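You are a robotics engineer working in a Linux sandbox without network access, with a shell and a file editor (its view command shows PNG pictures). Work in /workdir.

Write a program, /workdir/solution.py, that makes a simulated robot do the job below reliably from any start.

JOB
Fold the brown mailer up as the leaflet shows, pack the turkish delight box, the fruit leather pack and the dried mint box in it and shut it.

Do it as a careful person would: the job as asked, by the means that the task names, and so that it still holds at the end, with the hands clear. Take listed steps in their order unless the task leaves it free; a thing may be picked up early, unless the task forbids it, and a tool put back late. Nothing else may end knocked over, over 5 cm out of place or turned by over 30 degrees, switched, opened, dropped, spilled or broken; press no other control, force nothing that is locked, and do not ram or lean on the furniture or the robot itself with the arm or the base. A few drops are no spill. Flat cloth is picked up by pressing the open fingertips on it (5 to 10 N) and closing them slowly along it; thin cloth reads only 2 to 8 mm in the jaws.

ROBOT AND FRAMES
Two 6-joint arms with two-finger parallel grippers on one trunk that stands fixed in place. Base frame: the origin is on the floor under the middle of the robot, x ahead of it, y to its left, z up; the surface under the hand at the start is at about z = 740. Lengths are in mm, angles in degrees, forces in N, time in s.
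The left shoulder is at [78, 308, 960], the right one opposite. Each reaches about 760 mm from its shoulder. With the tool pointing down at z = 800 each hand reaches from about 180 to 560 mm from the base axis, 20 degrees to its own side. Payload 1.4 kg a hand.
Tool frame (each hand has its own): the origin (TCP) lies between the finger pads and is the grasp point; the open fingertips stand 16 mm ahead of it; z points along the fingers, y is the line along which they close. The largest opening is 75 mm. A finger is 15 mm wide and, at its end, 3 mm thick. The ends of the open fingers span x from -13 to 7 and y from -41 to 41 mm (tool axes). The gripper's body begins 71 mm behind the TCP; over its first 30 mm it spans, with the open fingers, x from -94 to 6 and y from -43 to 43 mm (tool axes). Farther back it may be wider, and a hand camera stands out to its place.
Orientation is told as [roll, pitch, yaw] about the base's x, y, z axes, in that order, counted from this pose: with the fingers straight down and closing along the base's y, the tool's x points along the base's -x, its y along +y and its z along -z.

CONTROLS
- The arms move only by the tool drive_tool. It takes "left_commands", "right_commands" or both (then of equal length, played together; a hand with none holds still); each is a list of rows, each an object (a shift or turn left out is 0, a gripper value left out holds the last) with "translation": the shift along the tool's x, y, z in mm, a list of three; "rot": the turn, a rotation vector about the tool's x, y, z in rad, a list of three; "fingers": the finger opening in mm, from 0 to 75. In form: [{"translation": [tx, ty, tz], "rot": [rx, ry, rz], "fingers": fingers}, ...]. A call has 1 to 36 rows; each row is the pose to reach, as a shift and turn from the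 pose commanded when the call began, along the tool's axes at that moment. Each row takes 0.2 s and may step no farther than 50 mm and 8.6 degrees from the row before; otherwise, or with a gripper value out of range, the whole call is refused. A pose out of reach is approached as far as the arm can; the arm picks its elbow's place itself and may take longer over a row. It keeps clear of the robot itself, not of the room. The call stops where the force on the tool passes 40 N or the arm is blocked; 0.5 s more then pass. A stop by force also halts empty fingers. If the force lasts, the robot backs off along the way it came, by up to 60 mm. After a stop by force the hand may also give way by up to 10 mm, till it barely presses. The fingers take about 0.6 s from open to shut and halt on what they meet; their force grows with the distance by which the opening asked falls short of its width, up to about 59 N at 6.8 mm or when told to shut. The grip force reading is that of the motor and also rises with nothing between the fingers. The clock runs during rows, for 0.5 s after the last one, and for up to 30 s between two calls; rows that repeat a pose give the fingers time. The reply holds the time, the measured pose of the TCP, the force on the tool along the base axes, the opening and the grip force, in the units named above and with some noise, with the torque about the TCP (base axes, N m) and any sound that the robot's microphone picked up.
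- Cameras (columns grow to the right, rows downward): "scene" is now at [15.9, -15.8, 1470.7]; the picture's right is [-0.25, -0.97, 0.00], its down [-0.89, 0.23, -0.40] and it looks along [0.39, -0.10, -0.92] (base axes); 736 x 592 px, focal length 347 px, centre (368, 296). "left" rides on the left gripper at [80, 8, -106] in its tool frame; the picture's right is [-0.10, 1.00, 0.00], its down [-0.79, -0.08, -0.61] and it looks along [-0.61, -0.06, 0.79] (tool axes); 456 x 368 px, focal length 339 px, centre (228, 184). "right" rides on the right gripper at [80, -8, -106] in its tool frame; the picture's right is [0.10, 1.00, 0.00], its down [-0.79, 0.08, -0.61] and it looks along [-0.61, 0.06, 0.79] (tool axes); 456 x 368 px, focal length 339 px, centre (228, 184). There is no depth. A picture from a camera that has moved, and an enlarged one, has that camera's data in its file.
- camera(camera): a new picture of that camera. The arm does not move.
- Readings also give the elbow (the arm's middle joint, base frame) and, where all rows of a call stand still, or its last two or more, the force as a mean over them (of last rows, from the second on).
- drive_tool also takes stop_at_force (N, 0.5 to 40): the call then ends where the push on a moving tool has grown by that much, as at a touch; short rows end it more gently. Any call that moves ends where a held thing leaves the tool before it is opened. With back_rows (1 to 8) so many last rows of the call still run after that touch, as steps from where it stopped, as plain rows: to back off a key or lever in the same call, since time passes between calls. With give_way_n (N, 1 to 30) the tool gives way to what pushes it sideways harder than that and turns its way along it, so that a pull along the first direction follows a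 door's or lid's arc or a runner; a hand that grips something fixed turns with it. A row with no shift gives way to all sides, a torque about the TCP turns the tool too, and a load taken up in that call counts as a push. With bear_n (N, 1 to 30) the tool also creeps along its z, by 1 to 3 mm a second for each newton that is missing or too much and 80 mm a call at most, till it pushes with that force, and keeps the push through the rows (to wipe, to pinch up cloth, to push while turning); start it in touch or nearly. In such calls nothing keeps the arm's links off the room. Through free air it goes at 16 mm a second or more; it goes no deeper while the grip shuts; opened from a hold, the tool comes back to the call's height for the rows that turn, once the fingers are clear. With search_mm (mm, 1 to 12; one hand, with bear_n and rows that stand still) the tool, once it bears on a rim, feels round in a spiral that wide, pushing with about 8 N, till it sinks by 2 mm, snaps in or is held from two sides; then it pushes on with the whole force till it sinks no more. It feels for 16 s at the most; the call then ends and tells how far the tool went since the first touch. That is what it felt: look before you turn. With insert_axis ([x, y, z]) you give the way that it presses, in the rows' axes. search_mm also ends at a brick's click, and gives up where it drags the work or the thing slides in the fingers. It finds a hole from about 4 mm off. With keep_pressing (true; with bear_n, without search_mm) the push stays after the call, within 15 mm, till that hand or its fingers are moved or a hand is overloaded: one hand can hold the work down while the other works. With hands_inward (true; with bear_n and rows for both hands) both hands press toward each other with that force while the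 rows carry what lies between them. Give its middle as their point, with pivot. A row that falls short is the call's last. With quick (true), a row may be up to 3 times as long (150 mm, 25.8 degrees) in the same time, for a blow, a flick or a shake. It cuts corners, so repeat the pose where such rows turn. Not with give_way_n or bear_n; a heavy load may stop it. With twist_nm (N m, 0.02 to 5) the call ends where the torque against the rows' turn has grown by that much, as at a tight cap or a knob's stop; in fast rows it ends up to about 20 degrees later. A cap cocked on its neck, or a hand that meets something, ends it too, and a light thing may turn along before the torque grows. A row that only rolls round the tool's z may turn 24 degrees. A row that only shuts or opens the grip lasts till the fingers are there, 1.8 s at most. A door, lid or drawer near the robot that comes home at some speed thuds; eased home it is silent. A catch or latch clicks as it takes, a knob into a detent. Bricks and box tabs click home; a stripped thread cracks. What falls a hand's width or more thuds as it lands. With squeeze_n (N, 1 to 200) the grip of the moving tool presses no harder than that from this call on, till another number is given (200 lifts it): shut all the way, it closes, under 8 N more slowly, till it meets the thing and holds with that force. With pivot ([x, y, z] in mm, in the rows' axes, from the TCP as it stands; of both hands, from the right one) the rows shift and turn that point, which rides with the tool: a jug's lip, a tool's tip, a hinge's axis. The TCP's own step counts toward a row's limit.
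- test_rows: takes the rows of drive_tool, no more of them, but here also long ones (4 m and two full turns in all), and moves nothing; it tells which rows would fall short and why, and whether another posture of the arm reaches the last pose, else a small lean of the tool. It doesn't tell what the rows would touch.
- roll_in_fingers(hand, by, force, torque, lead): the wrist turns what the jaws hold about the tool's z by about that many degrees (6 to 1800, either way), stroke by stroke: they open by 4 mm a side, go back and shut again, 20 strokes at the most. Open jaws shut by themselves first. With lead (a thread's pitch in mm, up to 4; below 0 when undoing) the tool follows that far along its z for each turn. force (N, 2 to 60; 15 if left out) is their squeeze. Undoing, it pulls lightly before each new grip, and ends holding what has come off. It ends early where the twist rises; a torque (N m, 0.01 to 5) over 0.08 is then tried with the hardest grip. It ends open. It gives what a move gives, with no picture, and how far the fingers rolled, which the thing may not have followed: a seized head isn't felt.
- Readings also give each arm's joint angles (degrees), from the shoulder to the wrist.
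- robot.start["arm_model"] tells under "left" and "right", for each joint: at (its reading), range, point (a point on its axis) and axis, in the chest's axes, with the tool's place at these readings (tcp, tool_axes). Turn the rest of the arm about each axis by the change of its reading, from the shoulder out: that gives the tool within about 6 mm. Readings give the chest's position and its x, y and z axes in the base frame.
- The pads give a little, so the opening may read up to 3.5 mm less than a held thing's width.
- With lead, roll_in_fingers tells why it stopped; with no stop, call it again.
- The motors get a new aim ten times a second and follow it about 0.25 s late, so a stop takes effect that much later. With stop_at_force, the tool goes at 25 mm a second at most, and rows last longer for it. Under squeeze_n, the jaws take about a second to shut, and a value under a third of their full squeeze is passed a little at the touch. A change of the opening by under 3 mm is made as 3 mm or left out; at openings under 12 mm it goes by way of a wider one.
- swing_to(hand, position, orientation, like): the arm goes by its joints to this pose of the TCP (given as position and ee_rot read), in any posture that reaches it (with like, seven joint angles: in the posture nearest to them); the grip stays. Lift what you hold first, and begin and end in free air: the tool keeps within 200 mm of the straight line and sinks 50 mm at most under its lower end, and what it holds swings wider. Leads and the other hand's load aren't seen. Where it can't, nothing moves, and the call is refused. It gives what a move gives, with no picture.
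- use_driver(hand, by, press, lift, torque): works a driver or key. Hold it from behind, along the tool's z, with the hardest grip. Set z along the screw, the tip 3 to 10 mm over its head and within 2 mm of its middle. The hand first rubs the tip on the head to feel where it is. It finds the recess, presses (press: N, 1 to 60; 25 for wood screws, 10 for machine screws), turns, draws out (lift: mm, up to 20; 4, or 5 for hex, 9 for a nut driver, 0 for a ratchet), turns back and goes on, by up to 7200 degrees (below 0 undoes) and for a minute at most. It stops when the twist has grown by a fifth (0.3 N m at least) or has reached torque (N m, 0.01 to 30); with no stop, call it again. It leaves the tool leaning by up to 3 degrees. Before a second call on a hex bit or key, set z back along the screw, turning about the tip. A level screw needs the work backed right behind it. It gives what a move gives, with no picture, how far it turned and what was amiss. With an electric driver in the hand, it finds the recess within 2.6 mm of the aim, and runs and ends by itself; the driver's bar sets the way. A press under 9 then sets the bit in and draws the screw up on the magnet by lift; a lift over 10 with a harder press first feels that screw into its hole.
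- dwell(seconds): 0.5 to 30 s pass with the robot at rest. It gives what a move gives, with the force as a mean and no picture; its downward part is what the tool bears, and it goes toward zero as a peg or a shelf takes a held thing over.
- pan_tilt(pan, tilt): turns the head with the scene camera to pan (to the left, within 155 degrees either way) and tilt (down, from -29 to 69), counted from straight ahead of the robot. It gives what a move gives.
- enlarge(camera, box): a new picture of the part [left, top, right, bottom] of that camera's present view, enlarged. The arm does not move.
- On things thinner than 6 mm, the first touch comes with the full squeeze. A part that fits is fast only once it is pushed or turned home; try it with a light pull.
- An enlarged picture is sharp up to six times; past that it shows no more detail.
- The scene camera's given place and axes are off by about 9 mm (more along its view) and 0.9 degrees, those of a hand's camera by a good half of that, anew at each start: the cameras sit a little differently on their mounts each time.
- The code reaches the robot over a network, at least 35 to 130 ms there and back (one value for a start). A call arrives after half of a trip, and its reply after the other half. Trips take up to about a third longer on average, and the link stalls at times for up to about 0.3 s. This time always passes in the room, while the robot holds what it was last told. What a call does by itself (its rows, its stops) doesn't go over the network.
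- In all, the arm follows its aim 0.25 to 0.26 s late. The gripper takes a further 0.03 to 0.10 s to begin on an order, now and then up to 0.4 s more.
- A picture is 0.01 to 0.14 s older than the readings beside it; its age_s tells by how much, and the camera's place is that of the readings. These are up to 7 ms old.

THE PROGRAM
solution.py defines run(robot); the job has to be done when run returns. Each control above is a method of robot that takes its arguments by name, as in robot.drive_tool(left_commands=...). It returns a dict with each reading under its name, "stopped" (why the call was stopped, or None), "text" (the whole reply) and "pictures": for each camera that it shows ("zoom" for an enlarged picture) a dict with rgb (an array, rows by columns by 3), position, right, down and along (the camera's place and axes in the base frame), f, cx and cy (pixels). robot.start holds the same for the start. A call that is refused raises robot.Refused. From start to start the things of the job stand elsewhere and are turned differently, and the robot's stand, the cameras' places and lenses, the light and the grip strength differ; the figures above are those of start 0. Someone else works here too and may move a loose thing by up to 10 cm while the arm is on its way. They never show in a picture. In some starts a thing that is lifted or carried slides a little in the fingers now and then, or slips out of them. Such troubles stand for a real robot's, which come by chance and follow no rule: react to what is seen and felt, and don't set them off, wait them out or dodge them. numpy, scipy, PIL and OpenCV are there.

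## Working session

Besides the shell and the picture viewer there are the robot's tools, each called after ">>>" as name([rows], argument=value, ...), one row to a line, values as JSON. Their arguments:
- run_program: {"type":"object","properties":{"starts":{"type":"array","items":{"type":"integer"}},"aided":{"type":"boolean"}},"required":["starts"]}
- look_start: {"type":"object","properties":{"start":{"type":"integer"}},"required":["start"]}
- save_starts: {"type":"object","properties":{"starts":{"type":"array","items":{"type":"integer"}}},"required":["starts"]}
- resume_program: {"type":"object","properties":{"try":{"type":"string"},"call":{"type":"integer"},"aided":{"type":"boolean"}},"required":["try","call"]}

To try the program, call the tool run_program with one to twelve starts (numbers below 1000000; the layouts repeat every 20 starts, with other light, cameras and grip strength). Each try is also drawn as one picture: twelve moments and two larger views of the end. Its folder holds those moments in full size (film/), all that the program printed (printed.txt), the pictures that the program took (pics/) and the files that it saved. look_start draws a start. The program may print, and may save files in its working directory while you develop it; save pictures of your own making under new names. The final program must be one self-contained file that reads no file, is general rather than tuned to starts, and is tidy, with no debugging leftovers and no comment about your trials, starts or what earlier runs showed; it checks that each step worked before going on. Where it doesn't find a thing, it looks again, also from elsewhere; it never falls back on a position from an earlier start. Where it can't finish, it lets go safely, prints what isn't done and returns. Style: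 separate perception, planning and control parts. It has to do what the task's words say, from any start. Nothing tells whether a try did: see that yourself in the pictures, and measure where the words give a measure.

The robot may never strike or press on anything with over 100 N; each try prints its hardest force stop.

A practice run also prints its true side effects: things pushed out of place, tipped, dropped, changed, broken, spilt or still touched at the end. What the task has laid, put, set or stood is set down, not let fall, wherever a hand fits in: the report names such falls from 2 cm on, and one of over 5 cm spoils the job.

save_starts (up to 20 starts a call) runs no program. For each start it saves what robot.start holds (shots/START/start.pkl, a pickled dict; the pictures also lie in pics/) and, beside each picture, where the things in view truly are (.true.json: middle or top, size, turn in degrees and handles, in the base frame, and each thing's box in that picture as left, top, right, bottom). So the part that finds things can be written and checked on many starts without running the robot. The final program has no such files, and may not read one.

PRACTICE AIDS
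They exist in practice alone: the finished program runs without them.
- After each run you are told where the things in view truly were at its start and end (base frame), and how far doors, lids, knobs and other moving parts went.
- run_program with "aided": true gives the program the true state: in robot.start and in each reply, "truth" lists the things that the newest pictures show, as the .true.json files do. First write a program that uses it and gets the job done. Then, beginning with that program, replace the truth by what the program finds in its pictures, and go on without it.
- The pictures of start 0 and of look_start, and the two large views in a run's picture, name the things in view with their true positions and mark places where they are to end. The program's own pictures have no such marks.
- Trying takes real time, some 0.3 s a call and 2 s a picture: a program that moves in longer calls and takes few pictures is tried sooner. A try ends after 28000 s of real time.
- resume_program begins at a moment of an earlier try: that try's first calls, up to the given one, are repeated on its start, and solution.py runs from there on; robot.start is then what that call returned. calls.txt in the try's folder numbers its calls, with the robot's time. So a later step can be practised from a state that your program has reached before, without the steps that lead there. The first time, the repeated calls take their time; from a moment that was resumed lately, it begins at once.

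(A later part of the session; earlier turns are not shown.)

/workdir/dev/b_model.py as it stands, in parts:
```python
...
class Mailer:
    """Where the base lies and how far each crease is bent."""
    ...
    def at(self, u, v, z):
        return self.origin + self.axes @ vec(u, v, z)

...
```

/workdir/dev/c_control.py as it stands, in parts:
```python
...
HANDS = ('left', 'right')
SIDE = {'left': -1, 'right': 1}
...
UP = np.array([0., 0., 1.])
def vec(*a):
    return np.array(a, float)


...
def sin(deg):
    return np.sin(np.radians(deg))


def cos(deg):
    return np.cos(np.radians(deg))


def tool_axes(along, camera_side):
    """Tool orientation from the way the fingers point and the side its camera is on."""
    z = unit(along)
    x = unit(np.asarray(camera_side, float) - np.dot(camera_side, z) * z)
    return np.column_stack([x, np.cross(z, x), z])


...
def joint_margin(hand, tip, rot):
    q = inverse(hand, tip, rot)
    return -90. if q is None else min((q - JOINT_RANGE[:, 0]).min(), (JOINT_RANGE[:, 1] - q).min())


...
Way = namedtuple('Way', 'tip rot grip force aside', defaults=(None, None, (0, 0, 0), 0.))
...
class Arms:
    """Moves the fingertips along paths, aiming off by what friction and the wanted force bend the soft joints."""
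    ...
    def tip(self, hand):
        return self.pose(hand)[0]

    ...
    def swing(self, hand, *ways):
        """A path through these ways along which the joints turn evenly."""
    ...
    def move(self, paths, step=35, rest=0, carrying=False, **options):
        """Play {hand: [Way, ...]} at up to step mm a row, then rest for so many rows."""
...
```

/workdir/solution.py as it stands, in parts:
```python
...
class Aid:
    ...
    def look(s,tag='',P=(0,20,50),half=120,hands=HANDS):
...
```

```bash
cd /workdir; cat dev/fake.py dev/geo.py dev/shape.py z.sh dev/mont.py tmp/lay.py dev/rect.py
```

```text
"""dry run of solution.py: reach, arm-arm gap (on commanded poses), plate and table clearance"""
import sys,pickle,copy
exec(open('/workdir/dev/geo.py').read())
src=open('/workdir/solution.py').read(); G={}
exec(compile(src,'solution.py','exec'),G)
X0=[float(a) for a in sys.argv[1:4]]+[eval(a) for a in sys.argv[4:5]]
st=pickle.load(open('/workdir/shots/7/start.pkl','rb'))
import warnings; warnings.simplefilter('ignore')
class Robot:
    start=st
    class Refused(Exception): pass
    def drive_tool(s,**k): return dict(st)
    def dwell(s,**k): return dict(st)
    camera=enlarge=pan_tilt=dwell
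class FakeArms(G['Arms']):
    n=0; extra=None
    def __init__(s,r):
        super().__init__(r)
        if 'STATES' in G:
            import base64; s.aim,g,s.drift,s.extra=list(pickle.loads(base64.b64decode(G['STATES'])).values())[0]; s.goal={h:G['Way'](*w) for h,w in g.items()}
    def pose(s,h):
        if h in getattr(s,'goal',{}): w=s.goal[h]; return w.tip,G['reachable'](h,w.tip,w.rot)
        return super().pose(h)
    def push(s,h): return s.goal[h].force
    def width(s,h): return max(2,s.goal[h].grip) if h in s.goal else 75
    def after(s,ends): pass
    def move(s,paths,step=35,rest=0,**o):
        aims={h:s._aims(h,s._steps(h,p,step)) for h,p in paths.items()}; n=max(len(a) for a in aims.values()); worst=(1e9,); pl=(1e9,); tb=(1e9,)
        for i in sorted(set(list(range(0,n,3))+[n-1])):
            cur={h:(aims[h][min(i,len(aims[h])-1)] if h in aims else (*s.aim[h],s.goal[h])) for h in HANDS}
            P={h:parts(h,c[0],c[1],c[2].grip) for h,c in cur.items()}
            g=gap(P['left'],P['right'])
            if len(g)>1: worst=min(worst,(g[0]-(20 if 'fore' in g or 'j4' in g else 0),*g[1:],i))
            for h in aims:
                for k,Q in P[h].items():
                    if k!='fore': pl=min(pl,(np.hypot(np.maximum(Q[:,0]-150,0),np.maximum(abs(Q[:,2]-885)-15,0)).min(),h,k,i))
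                w=cur[h][2]
                for k,Q in parts(h,w.tip,G['reachable'](h,w.tip,w.rot),w.grip).items():
                    if k!='fing': tb=min(tb,(Q[:,2].min()-740,h,k,i))
        s.n+=1; f=sys._getframe(1); msg=[]
        if worst[0]<25: msg.append(f'ARMS {worst[0]:.0f} {worst[1:]}/{n}')
        if pl[0]<25: msg.append(f'PLATE {pl[0]:.0f} {pl[1:]}/{n}')
        if tb[0]<12: msg.append(f'TABLE {tb[0]:.0f} {tb[1:]}/{n}')
        for h,a in aims.items():
            le=max(np.degrees(np.linalg.norm(rotvec(w.rot.T@G['reachable'](h,w.tip,w.rot)))) for _,_,w,_ in a)
            if le>1: msg.append(f'{h} leans {le:.0f}')
        if msg: print(f'move {s.n} {f.f_code.co_name}:{f.f_lineno}',*msg)
        return super().move(paths,step,rest,**o)
class FakeAid:
    def __init__(s,r,a): s.M=G['Frame'](*X0); s.new={}; s.T={t['name']:t for t in __import__('json').load(open('/workdir/shots/7/pics/000_scene.true.json'))['things']}
    def frame(s): return s.M
    def note(s,r): pass
    def look(s,*a,**k): return s.M
    def side(s,h): pass
G['DevArms']=FakeArms; G['Aid']=FakeAid; G['print']=lambda *a,**k:None
G['run'](Robot()); print('dry run done')
"""offline feasibility: joint margins and clearances of a tool pose against table, plate and the mailer's panels"""
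exec(open('/workdir/dev/shape.py').read()); exec(open('/workdir/dev/b_model.py').read())
import cv2
np.set_printoptions(precision=1, suppress=True, linewidth=200)
def _fill(p,d=5):
    o=p.outline[:,:2]; lo,hi=o.min(0),o.max(0); G=np.stack(np.meshgrid(np.arange(lo[0],hi[0],d),np.arange(lo[1],hi[1],d)),-1).reshape(-1,2)
    G=[g for g in G if cv2.pointPolygonTest(o.astype(np.float32),(float(g[0]),float(g[1])),False)>0]
    for a,b in zip(o,np.roll(o,-1,0)): G+=list(np.linspace(a,b,int(np.linalg.norm(b-a)/3)+2))
    return np.c_[np.array(G),np.zeros(len(G))]
FILL={n:_fill(p) for n,p in PANELS.items()}
def check(hand,tip,rot,grip=0,M=None,skip=(),P=None):
    m=joint_margin(hand,tip,rot)
    if m<=-90: return dict(joint=m,table=-99,plate=-99,card=-99,what='')
    P=parts(hand,tip,rot,grip); Q=np.vstack([v for k,v in P.items() if k!='fore']); B=np.vstack([v for k,v in P.items() if k!='fing'])
    out=dict(joint=m,table=B[:,2].min()-740,plate=np.hypot(np.maximum(Q[:,0]-150,0),np.maximum(abs(Q[:,2]-885)-15,0)).min(),card=99,what='')
    if M is not None:
        t=cKDTree(Q); tb=cKDTree(B)
        for n in PANELS:
            d=(tb if n in skip else t).query(M.on(n,FILL[n]),distance_upper_bound=out['card']+2)[0].min()-1.5
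            if d<out['card']: out['card'],out['what']=d,n
    return out
def worst(L):
    o={k:round(min(c[k] for c in L)) for k in ('joint','table','plate','card')}; o['what']=min(L,key=lambda c:c['card'])['what']; return o
def pinch_pose(M,name,point,slant,flip):
    """tool in the panel's plane, pointing at the hinge, turned by slant about the panel's normal"""
    R,_=M.place(name); z=turn(UP,slant)@-PANELS[name].out
    return M.on(name,vec(*point,0)),R@tool_axes(z,flip*np.cross(UP,z))
import warnings; warnings.simplefilter('ignore')
def scan(hand,name,point,slant,flip,M0,A,other=None,extra=lambda a:{}):
    s=''
    for a in A:
        M=M0.bent({name:a,**extra(a)}); tip,rot=pinch_pose(M,name,point,slant,flip); s+=flag(hand,tip,rot,0,M,(name,),other)
    return s
def flag(hand,tip,rot,grip,M,skip=(),other=None):
    q=inverse(hand,tip,rot)
    if q is None or np.isnan(q).any(): return 'R'
    m=np.minimum(q-JOINT_RANGE[:,0],JOINT_RANGE[:,1]-q)
    if m.min()<=5: return str(m.argmin()+1)
    r=check(hand,tip,rot,grip,M,skip); c='t' if r['table']<=12 else 'p' if r['plate']<=20 else 'c' if r['card']<=4 else '#'
    if c=='#' and other is not None:
        g=gap(parts(hand,tip,rot,grip),other)
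        if g[0]-(20 if 'fore' in g or 'j4' in g else 0)<25: c='a'
    return c
exec(open('/workdir/dev/c_control.py').read())
from scipy.spatial import cKDTree
def _box(x0,x1,y0,y1,z0,z1,d=8):
    g=[np.linspace(a,b,max(2,int((b-a)/d)+1)) for a,b in ((x0,x1),(y0,y1),(z0,z1))]
    P=np.stack(np.meshgrid(*g,indexing='ij'),-1).reshape(-1,3)
    k=(P[:,0]==x0)|(P[:,0]==x1)|(P[:,1]==y0)|(P[:,1]==y1)|(P[:,2]==z0)|(P[:,2]==z1)
    return P[k]
def _cyl(a,b,r,d=9):
    L=np.linalg.norm(b-a); e=(b-a)/L; p=unit(np.cross(e,[.3,.5,.81])); q=np.cross(e,p); out=[]
    for t in np.linspace(0,L,int(L/d)+2):
        for rr in ((r,r*.6,r*.2) if t in (0,L) else (r,)):
            an=np.linspace(0,2*np.pi,max(3,int(2*np.pi*rr/d)),endpoint=False)
            out.append(a+t*e+rr*(np.outer(np.cos(an),p)+np.outer(np.sin(an),q)))
    return np.vstack(out)
def fingers(grip=0):
    out=[]
    for z in np.r_[np.arange(16,-20,-3),np.arange(-20,-72,-6)]:
        d=16-z; x0=np.interp(d,[0,10,30,87],[-5,-11,-28,-84]); th=np.interp(d,[0,40,87],[3,13,38])
        for x in np.linspace(x0,6,max(3,int((6-x0)/5))):
            for s in (-1,1):
                out+=[(x,s*(grip/2+th),z)]+([(x,s*grip/2,z)] if grip else [])
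        for y in np.linspace(0,th,max(2,int(th/5)+1))[:-1]:
            for s in (-1,1): out+=[(x0,s*(grip/2+y),z),(6,s*(grip/2+y),z)]
    return np.array(out)
PLATE=_box(-94,6,-43,43,-92,-71); CYL=_cyl(vec(-44,0,-92),vec(-44,0,-195),29)
def parts(hand,tip,rot,grip=0):
    s=SIDE[hand]; q=inverse(hand,tip,rot); tcp=tip-rot@TIP; T=lambda P: tcp+P@rot.T
    out,across=vec(cos(s*q[0]),sin(s*q[0]),0),vec(-sin(s*q[0]),cos(s*q[0]),0)
    link=lambda d: sin(d)*out+cos(d)*UP
    elbow=shoulder(hand)+20*out+UPPER_ARM*link(q[1]); pitch=elbow+FOREARM*link(q[1]+q[2]-ELBOW_BEND); last=link(q[1]+q[2]+q[3]); wrist=pitch+WRIST_LINK*last; x0=np.cross(across,last)
    cy=-8*s
    return {'fing':T(fingers(grip)),'plate':T(PLATE),'cyl':T(CYL),'cam':T(np.vstack([_box(72,98,cy-13,cy+13,-128,-102),_cyl(vec(-15,cy,-130),vec(80,cy,-118),6)])),
      'j5':_cyl(wrist-25*x0,wrist-80*x0,31),'j4':_cyl(pitch-35*across,pitch+35*across,33),'fore':_cyl(pitch,elbow,32,14)}
def gap(a,b):
    best=(1e9,)
    for n,P in a.items():
        t=cKDTree(P)
        for m,Q in b.items():
            d=t.query(Q,distance_upper_bound=min(best[0],200))[0].min()
            if d<best[0]: best=(d,n,m)
    return best
#!/bin/bash
# z.sh [run number] [cols] [scale] [sed selection]
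d=$(ls -d runs/${1:-}* | tail -1)
python3 dev/mont.py tmp/a.png ${2:-3} ${3:-0.6} $(ls $d/pics/*zoom.png | sed -n "${4:-p}")
import sys,glob
from PIL import Image, ImageDraw
# usage: mont.py out cols scale files...
out,cols,sc=sys.argv[1],int(sys.argv[2]),float(sys.argv[3]); fs=sys.argv[4:]
w,h=int(736*sc),int(592*sc)
W=Image.new('RGB',(w*cols,h*((len(fs)+cols-1)//cols)))
for i,f in enumerate(fs):
    im=Image.open(f).convert('RGB').resize((w,h),Image.LANCZOS); ImageDraw.Draw(im).text((3,3),f.split('/')[-1],fill=(255,255,0))
    W.paste(im,((i%cols)*w,(i//cols)*h))
W.save(out)
import pickle,json,sys,cv2
exec(open('/workdir/dev/c_control.py').read()); exec(open('/workdir/dev/b_model.py').read())
def tile(k,S=2.6):
    p=pickle.load(open(f'/workdir/shots/{k}/start.pkl','rb'))['pictures']['scene']
    xs=np.arange(900,100,-S); ys=np.arange(620,-560,-S); X,Y=np.meshgrid(xs,ys,indexing='ij'); d=np.stack([X,Y,np.full_like(X,740)],-1)-p['position']; z=d@p['along']
    im=cv2.remap(np.ascontiguousarray(np.asarray(p['rgb'],np.uint8)),(p['cx']+p['f']*(d@p['right'])/z).astype('f4'),(p['cy']+p['f']*(d@p['down'])/z).astype('f4'),cv2.INTER_LINEAR)
    px=lambda P: np.round(np.c_[(620-P[:,1])/S,(900-P[:,0])/S]).astype(np.int32)
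    M=Mailer((390,0,740),-90)
    for n in PANELS: cv2.polylines(im,[px(M.on(n,PANELS[n].outline))],True,(255,0,0),1)
    for x in (350,430,510): cv2.polylines(im,[px(np.array([(x-26,350),(x+26,350),(x+26,450),(x-26,450)]))],True,(0,0,255),1)
    cv2.putText(im,str(k),(4,18),0,.6,(255,255,0),2); return im
ks=[int(a) for a in sys.argv[1:]]; T=[tile(k) for k in ks]
cv2.imwrite('/workdir/tmp/a.png',np.vstack([np.hstack(T[i:i+4]) for i in range(0,len(T),4)])[:,:,::-1])
import numpy as np, cv2, pickle
def rect(c,x0,x1,y0,y1,res,z=741):
    xs=np.arange(x1,x0,-res); ys=np.arange(y1,y0,-res); X,Y=np.meshgrid(xs,ys,indexing='ij')
    d=np.stack([X,Y,np.full_like(X,z)],-1)-c['position']; w=d@c['along']
    return cv2.remap(c['rgb'],(c['cx']+c['f']*(d@c['right'])/w).astype('f4'),(c['cy']+c['f']*(d@c['down'])/w).astype('f4'),cv2.INTER_LINEAR)
if __name__=='__main__':
    T=[]
    for s in range(20):
        c=pickle.load(open(f'shots/{s}/start.pkl','rb'))['pictures']['scene']
        im=rect(c,100.,1000.,-650.,550.,3.5).copy()
        P=lambda x,y:(int((550-y)/3.5),int((1000-x)/3.5))
        x0=350
        cv2.polylines(im,[np.array([P(x0-122,-142),P(x0-57,-142),P(x0-57,-229),P(x0+57,-229),P(x0+200,-137),P(x0+288,-77),P(x0+288,77),P(x0+200,137),P(x0+57,229),P(x0-57,229),P(x0-57,142),P(x0-122,142)])],True,(0,0,255),1)
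        cv2.putText(im,str(s),(3,15),0,0.5,(255,255,0),2); T.append(im)
    W=np.vstack([np.hstack(T[i*5:i*5+5]) for i in range(4)]); cv2.imwrite('tmp/a.png',W[:,:,::-1])
```

View /workdir/start0/pics/000_scene.png

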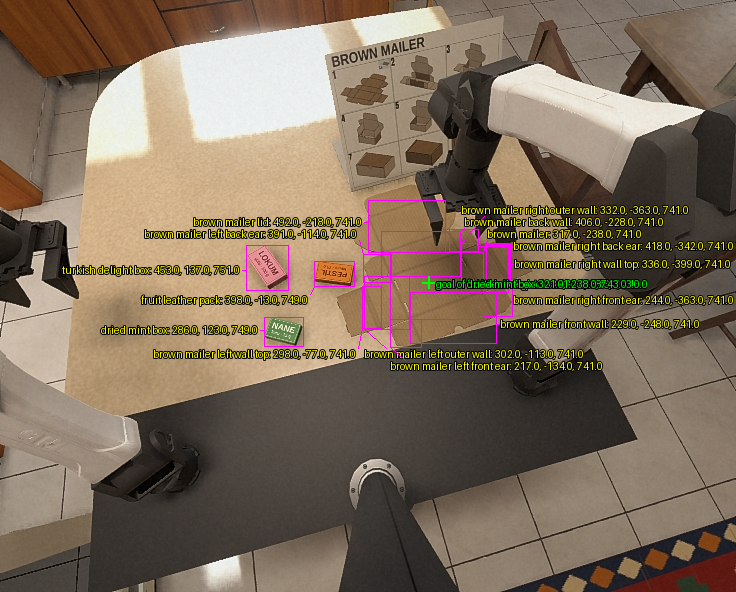

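```bash
cd /workdir; ls runs/080_start7 runs/080_start7/pics | head -50; tail -3 runs/080_start7/calls.txt; head -5 runs/080_start7/calls.txt; ls -l --time-style=full-iso runs | tail -12; python3 - <<'E'
import json
t=json.load(open('shots/3/pics/000_scene.true.json'))
print(t.keys())
for k in t['things'][:8]: print(k)
print([k['name'] for k in t['things']])
E
```

```text
runs/080_start7:
calls.txt
film
film.png
pics
printed.txt
solution.py
states.pkl

runs/080_start7/pics:
510_scene.json
510_scene.png
513_zoom.json
513_zoom.png
515_zoom.json
515_zoom.png
517_zoom.json
517_zoom.png
519_zoom.json
519_zoom.png
521_zoom.json
521_zoom.png
523_zoom.json
523_zoom.png
525_zoom.json
525_zoom.png
527_zoom.json
527_zoom.png
531_zoom.json
531_zoom.png
533_zoom.json
533_zoom.png
535_zoom.json
535_zoom.png
537_zoom.json
537_zoom.png
539_zoom.json
539_zoom.png
541_zoom.json
541_zoom.png
543_zoom.json
543_zoom.png
545_zoom.json
545_zoom.png
547_zoom.json
547_zoom.png
549_zoom.json
549_zoom.png
553_zoom.json
553_zoom.png
481 819.3 s drive_tool
482 829.9 s dwell
483 830.0 s enlarge
1 2.8 s drive_tool
2 4.4 s drive_tool
3 7.0 s drive_tool
4 9.4 s drive_tool
5 11.1 s drive_tool
drwxr-xr-x 4 agent agent 4096 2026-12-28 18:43:42.331839168 +0000 069_start7
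drwxr-xr-x 4 agent agent 4096 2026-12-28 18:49:21.811853487 +0000 070_start7
drwxr-xr-x 4 agent agent 4096 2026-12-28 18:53:33.215864091 +0000 071_start7
drwxr-xr-x 4 agent agent 4096 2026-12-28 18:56:40.407871986 +0000 072_start7
drwxr-xr-x 4 agent agent 4096 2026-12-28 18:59:06.151878134 +0000 073_start7
drwxr-xr-x 4 agent agent 4096 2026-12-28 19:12:48.527912820 +0000 074_start7
drwxr-xr-x 4 agent agent 4096 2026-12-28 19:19:52.399930698 +0000 075_start7
drwxr-xr-x 4 agent agent 4096 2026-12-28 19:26:59.215948701 +0000 076_start7
drwxr-xr-x 4 agent agent 4096 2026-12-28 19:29:56.595956182 +0000 077_start7
drwxr-xr-x 4 agent agent 4096 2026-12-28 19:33:35.447965413 +0000 078_start7
drwxr-xr-x 4 agent agent 4096 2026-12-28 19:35:24.859970028 +0000 079_start7
drwxr-xr-x 4 agent agent 4096 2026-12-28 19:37:38.851975679 +0000 080_start7
dict_keys(['time_s', 'things'])
{'name': 'brown mailer', 'centre': [266.0, -143.0, 741.0], 'size': [186.0, 113.0, 3.0], 'yaw': -72.0, 'tilt': 0, 'foot_top_z': [740.0, 743.0], 'box': [384, 278, 482, 346]}
{'name': 'turkish delight box', 'centre': [329.0, 318.0, 751.0], 'size': [100.0, 52.0, 22.0], 'yaw': -157.0, 'tilt': 0, 'foot_top_z': [740.0, 762.0], 'box': [209, 256, 244, 304]}
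{'name': 'brown mailer inside', 'top': [270.0, -142.0, 743.0], 'size': [142.0, 86.0], 'yaw': -72.0}
{'name': 'fruit leather pack', 'centre': [278.0, 196.0, 749.0], 'size': [85.0, 48.0, 18.0], 'yaw': 72.0, 'tilt': 0, 'foot_top_z': [740.0, 758.0], 'box': [254, 286, 300, 320]}
{'name': 'dried mint box', 'centre': [401.0, 159.0, 749.0], 'size': [70.0, 45.0, 18.0], 'yaw': 147.0, 'tilt': 0, 'foot_top_z': [740.0, 758.0], 'box': [282, 237, 317, 271]}
{'name': 'brown mailer back wall', 'centre': [351.0, -116.0, 741.0], 'moves': 'turns', 'axis': [0.31, -0.95, 0.0], 'pivot': [320.0, -126.0, 741.0], 'now': -0.0, 'shut_open': [90.0, 0.0], 'box': [376, 255, 460, 300]}
{'name': 'brown mailer left back ear', 'centre': [314.0, -7.0, 741.0], 'handles': [[305.0, 10.0, 741.0]], 'moves': 'turns', 'axis': [0.95, 0.31, 0.0], 'pivot': [324.0, -30.0, 741.0], 'now': 0.0, 'shut_open': [90.0, 0.0], 'box': [357, 276, 385, 305]}
{'name': 'brown mailer lid', 'centre': [434.0, -89.0, 741.0], 'moves': 'turns', 'axis': [0.31, -0.95, 0.0], 'pivot': [382.0, -106.0, 741.0], 'now': -0.0, 'shut_open': [90.0, 0.0], 'box': [366, 218, 447, 274]}
['brown mailer', 'turkish delight box', 'brown mailer inside', 'fruit leather pack', 'dried mint box', 'brown mailer back wall', 'brown mailer left back ear', 'brown mailer lid', 'brown mailer left outer wall', 'brown mailer left lid wing', 'brown mailer right back ear', 'brown mailer left wall top', 'brown mailer front wall', 'brown mailer right outer wall', 'brown mailer right lid wing', 'brown mailer left inner wall']
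```

```bash
cd /workdir; python3 dev/mont.py tmp/a.png 5 0.5 $(for k in $(seq 0 19); do echo shots/$k/pics/000_scene.png; done); python3 dev/mont.py tmp/b.png 3 0.8 $(ls runs/037_start7/pics/*zoom.png | sed -n '2p;5p') $(ls runs/042_start7/pics/*zoom.png | sed -n '9p;11p') $(ls runs/064_start7/pics/*zoom.png | sed -n '4p') $(ls runs/075_start7/pics/*zoom.png | sed -n '9p')
```

```text
(no output)
```

View /workdir/tmp/a.png

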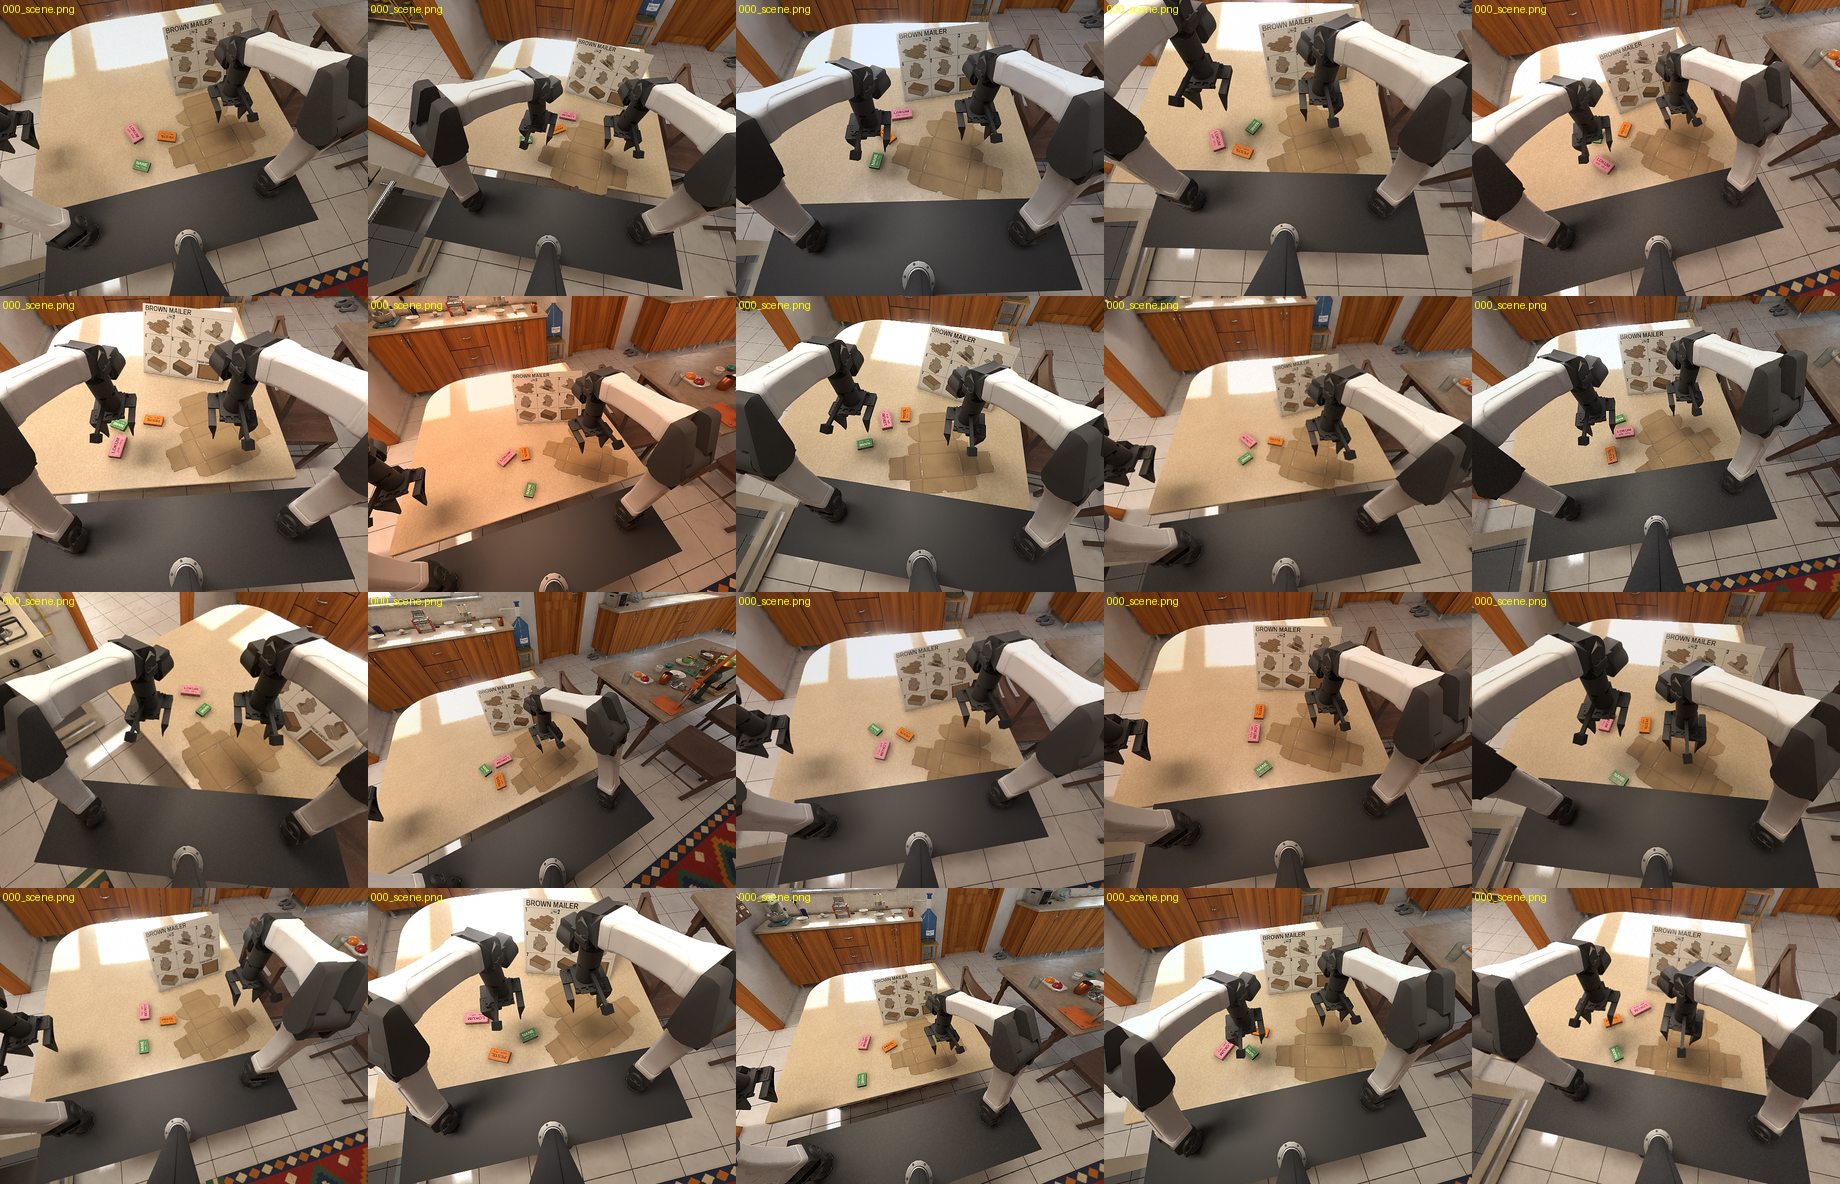

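View /workdir/tmp/b.png

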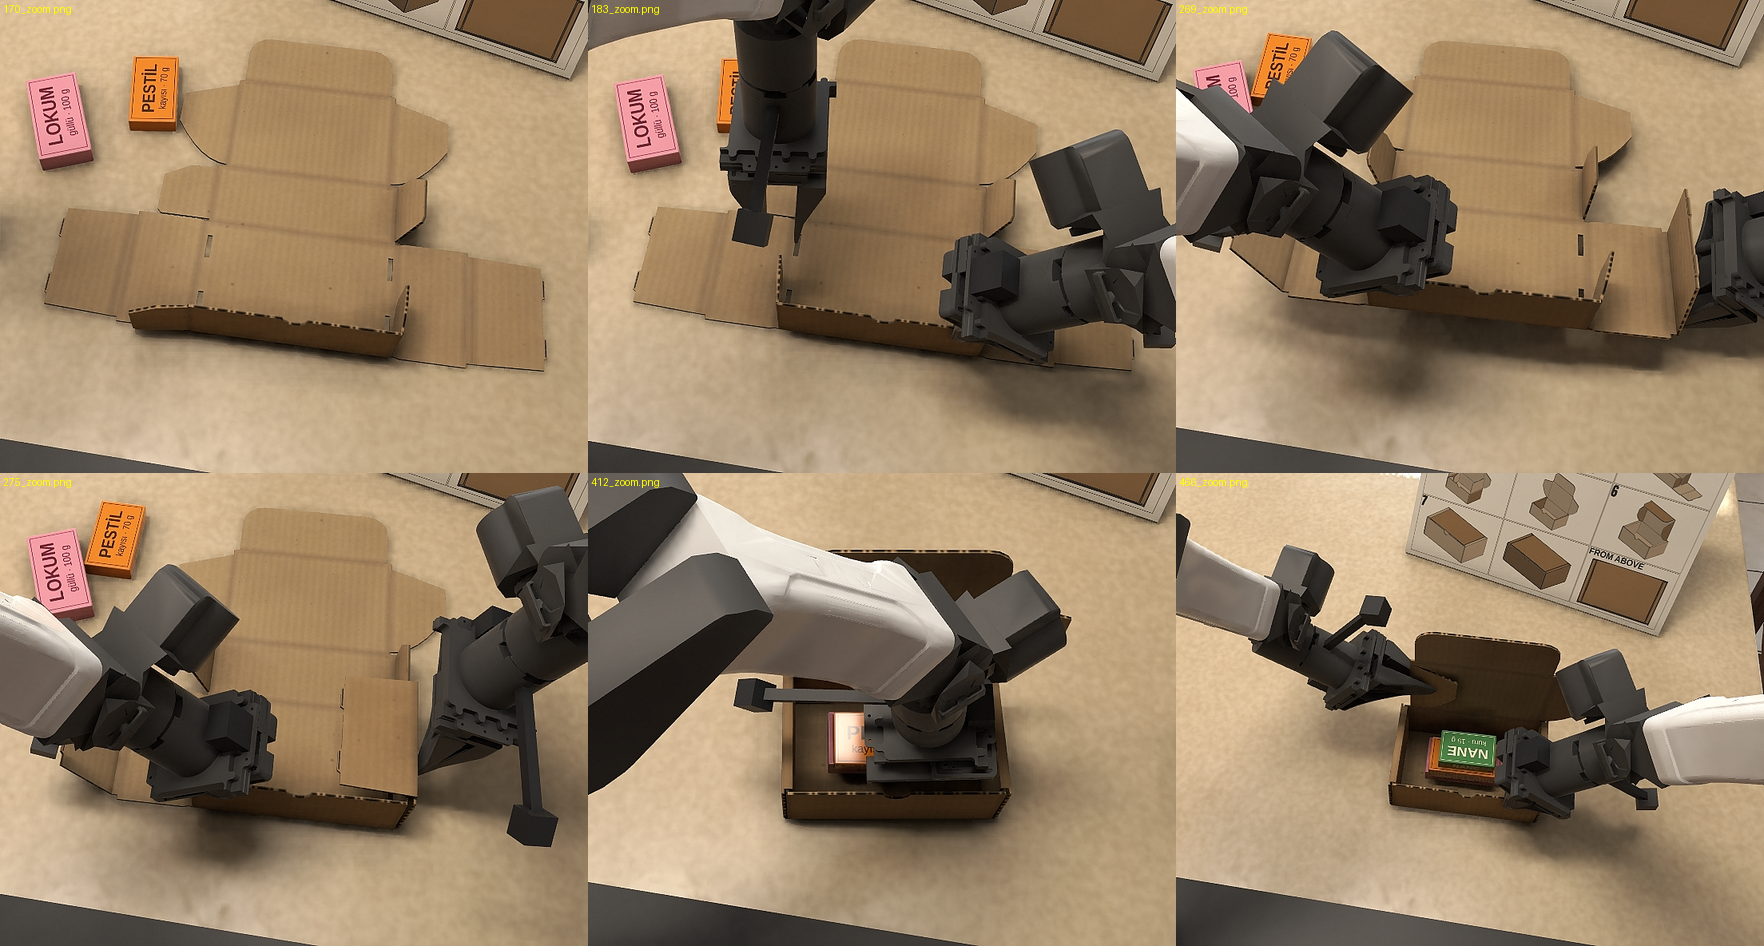

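```bash
cd /workdir; python3 - <<'E'
import json,pickle,glob,numpy as np
for k in range(20):
    T={}
    for f in sorted(glob.glob(f'shots/{k}/pics/*.true.json')):
        for t in json.load(open(f))['things']: T.setdefault(t['name'],t)
    s=pickle.load(open(f'shots/{k}/start.pkl','rb')); c=s['pictures']['scene']
    m=T['brown mailer']
    print(k,m['centre'],m['yaw'],*[(T[n]['centre'][:2],T[n]['yaw']) if n in T else None for n in ('turkish delight box','fruit leather pack','dried mint box')],s['chest position'],round(c['f']),np.round(c['position']),round(s['pictures']['left']['f']),round(s['pictures']['right']['f']))
print(s.keys()); print(s['arm_model']['right'])
E
```

```text
0 [317.0, -238.0, 741.0] -83.0 ([453.0, 137.0], -158.0) ([398.0, -13.0], 68.0) ([286.0, 123.0], -118.0) [0.0, -0.0, 959.9] 347 [  16.  -16. 1471.] 339 339
1 [326.0, -112.0, 741.0] -99.0 ([628.0, -1.0], 85.0) ([519.0, 47.0], 124.0) ([420.0, 210.0], 102.0) [-0.0, -0.2, 960.1] 293 [  22.   12. 1475.] 339 339
2 [331.0, -126.0, 741.0] -108.0 ([601.0, 68.0], -82.0) ([485.0, 133.0], -136.0) ([359.0, 171.0], -12.0) [-0.1, 0.0, 960.0] 370 [  25.   -2. 1477.] 339 339
3 [266.0, -143.0, 741.0] -72.0 ([329.0, 318.0], -157.0) ([278.0, 196.0], 72.0) ([401.0, 159.0], 147.0) [-0.1, 0.1, 960.0] 339 [1.600e+01 1.000e+00 1.469e+03] 339 339
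4 [312.0, -175.0, 741.0] -127.0 ([341.0, 176.0], -136.0) ([511.0, 46.0], -30.0) ([500.0, 186.0], -21.0) [0.0, 0.0, 960.0] 326 [  19.  -15. 1473.] 339 339
5 [407.0, -175.0, 741.0] -71.0 ([411.0, 254.0], -12.0) ([535.0, 106.0], 77.0) ([524.0, 259.0], 64.0) [0.0, 0.0, 960.0] 381 [  25.   -6. 1477.] 339 339
6 [412.0, -325.0, 741.0] -126.0 ([534.0, 83.0], -53.0) ([531.0, -17.0], 177.0) ([319.0, 1.0], -28.0) [0.1, 0.0, 960.2] 315 [  32.  -25. 1488.] 339 339
7 [322.0, -32.0, 741.0] -76.0 ([512.0, 265.0], 23.0) ([563.0, 176.0], 8.0) ([366.0, 329.0], 113.0) [0.1, -0.0, 960.2] 348 [  23.   11. 1476.] 339 339
8 [380.0, -184.0, 741.0] -114.0 ([562.0, 139.0], 39.0) ([535.0, -18.0], -111.0) ([447.0, 153.0], 124.0) [0.1, -0.0, 959.8] 306 [  30.  -11. 1483.] 339 339
9 [244.0, -161.0, 741.0] -67.0 ([410.0, 101.0], -89.0) ([296.0, 176.0], 8.0) ([499.0, 130.0], 105.0) [0.2, 0.1, 960.0] 300 [  16.  -10. 1470.] 339 339
10 [295.0, -115.0, 741.0] -144.0 ([684.0, 36.0], -93.0) ([555.0, 239.0], -101.0) ([571.0, -32.0], 142.0) [-0.1, 0.1, 959.7] 368 [  24.    6. 1476.] 339 339
11 [384.0, -187.0, 741.0] -77.0 ([514.0, 52.0], 96.0) ([399.0, 99.0], 0.0) ([499.0, 158.0], -159.0) [0.2, 0.2, 960.1] 279 [  28.  -36. 1489.] 339 339
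12 [237.0, -238.0, 741.0] -112.0 ([369.0, 126.0], 159.0) ([442.0, 6.0], 48.0) ([494.0, 162.0], -136.0) [0.0, 0.1, 960.0] 316 [  22.  -11. 1475.] 339 339
13 [373.0, -182.0, 741.0] -115.0 ([459.0, 100.0], 171.0) ([582.0, 67.0], 169.0) ([275.0, 69.0], -59.0) [0.1, 0.0, 960.0] 338 [  23.  -10. 1475.] 339 339
14 [281.0, -52.0, 741.0] -116.0 ([480.0, 289.0], 172.0) ([480.0, 106.0], -180.0) ([213.0, 181.0], -116.0) [0.0, -0.0, 960.0] 354 [  24.    7. 1476.] 339 339
15 [336.0, -293.0, 741.0] -75.0 ([534.0, 57.0], 174.0) ([450.0, -56.0], -95.0) ([333.0, 87.0], -4.0) [0.2, 0.1, 960.1] 312 [  19.  -14. 1473.] 339 339
16 [322.0, -262.0, 741.0] -67.0 ([467.0, 237.0], 82.0) ([276.0, 155.0], 66.0) ([341.0, 26.0], -75.0) [0.1, -0.2, 959.9] 371 [  16.  -12. 1470.] 339 339
17 [463.0, -186.0, 741.0] -88.0 ([621.0, 185.0], 163.0) ([557.0, 38.0], -66.0) ([380.0, 206.0], 178.0) [0.2, 0.1, 960.2] 295 [  35.  -21. 1488.] 339 339
18 [293.0, -236.0, 741.0] -103.0 ([424.0, 222.0], 138.0) ([486.0, 44.0], -116.0) ([384.0, 103.0], 38.0) [-0.0, -0.0, 959.9] 341 [  24.  -15. 1478.] 339 339
19 [280.0, -77.0, 741.0] -86.0 ([512.0, 194.0], 132.0) ([415.0, 312.0], -57.0) ([253.0, 246.0], 36.0) [-0.0, 0.1, 960.1] 340 [  20.   13. 1474.] 339 339
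dict_keys(['stopped', 'text', 'time_s', 'left_position', 'left_ee_rot', 'left_force', 'left_wrist_torque', 'left_gripper_width', 'left_gripper_force', 'left_joint angles', 'left_elbow', 'right_position', 'right_ee_rot', 'right_force', 'right_wrist_torque', 'right_gripper_width', 'right_gripper_force', 'right_joint angles', 'right_elbow', 'chest position', 'chest axes', 'head pan, tilt', 'pictures', 'arm_model'])
{'at': [47.94, 24.71, 0.0, 81.0, 74.21, 89.79, 47.73], 'range': [[-148.0, 173.0], [-88.0, 118.0], [0.0, 0.0], [2.0, 175.0], [-88.0, 88.0], [2.0, 178.0], [-118.0, 118.0]], 'point': [[60.0, -300.0, -40.9], [73.4, -285.1, 0.0], [73.4, -285.1, 0.0], [147.3, -203.2, 239.8], [316.2, -16.0, 231.2], [342.7, 13.4, 157.3], [316.2, -15.8, 121.9]], 'axis': [[0.0, 0.0, 1.0], [-0.7425, 0.6698, 0.0], [0.0, 0.0, 0.0], [-0.7425, 0.6698, 0.0], [-0.7425, 0.6698, 0.0], [-0.6698, -0.7425, -0.0012], [-0.0019, 0.0034, -1.0]], 'slides': [False, False, False, False, False, False, False], 'tcp': [271.9, -15.6, -9.0], 'tool_axes': [[-1.0, -0.0038, 0.0019], [-0.0038, 1.0, 0.0034], [-0.0019, 0.0034, -1.0]]}
```

```bash
cd /workdir; cat > dev/x_cal.py <<'E'
import pickle
def parked(h): return Way(vec(250,-SIDE[h]*340,950),tool_axes((0,0,-1),(-1,0,0)),75)
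def run(robot):
    A=Arms(robot); T={t['name']:t for t in robot.start['truth']}; data=[]
    A.move({h:A.swing(h,parked(h)) for h in HANDS}); robot.pan_tilt(pan=0,tilt=66)
    r=robot.camera(camera='scene'); T={t['name']:t for t in r['truth']}; m=T['brown mailer']; M=Mailer((*m['centre'][:2],740),m['yaw'])
    c=r['pictures']['scene']; data.append(('scene',c,T))
    d=M.at(0,85,0)-c['position']; z=d@c['along']; x=c['cx']+c['f']*(d@c['right'])/z; y=c['cy']+c['f']*(d@c['down'])/z
    data.append(('zoom',robot.enlarge(camera='scene',box=[int(x-150),int(y-120),int(x+150),int(y+120)])['pictures']['zoom'],T))
    rng=np.random.default_rng(1)
    for h in HANDS:
        s=SIDE[h]; n=0
        for _ in range(20000):
            tilt=rng.uniform(0,65); az=rng.uniform(0,360); z=vec(sin(tilt)*cos(az),sin(tilt)*sin(az),-cos(tilt)); a=rng.uniform(0,360)
            rot=tool_axes(z,(cos(a),sin(a),0)); look=rot@vec(-.61,.06*s,.79)
            if look[2]>-.75: continue
            cam=M.at(rng.uniform(-40,40),rng.uniform(20,100),0)-look*rng.uniform(300,400); tip=cam-rot@vec(80,-8*s,-122)
            if not 800<tip[2]<940 or joint_margin(h,tip,rot)<10: continue
            P=tip+np.array([(x,y,zz) for x in (-94,98) for y in (-43,43) for zz in (-87,-145)]+[(-44,0,-260),(0,0,0)])@rot.T
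            if P[:,0].max()>560 or (P[:,0]<185).any() or P[:,2].min()<790 or (P[:,1]*s).max()>170: continue
            up=lambda w: w._replace(tip=w.tip+40*UP); w=Way(tip,rot,(75,40)[n%2])
            try: A.move({h:A.swing(h,w)},rest=2)
            except Failure as e: print(h,n,e); continue
            r=robot.enlarge(camera=h,box=[0,0,456,368]); p=r['pictures']['zoom']
            data.append((h,p,{k:v for k,v in A.reading.items() if k.startswith(h)},A.aim[h])); n+=1
            if n==12: break
        A.move({h:A.swing(h,parked(h))})
    pickle.dump(data,open('cal.pkl','wb'))
E
cat dev/c_control.py dev/b_model.py dev/x_cal.py > solution.py; python3 -m py_compile solution.py
```

```text
(no output)
```

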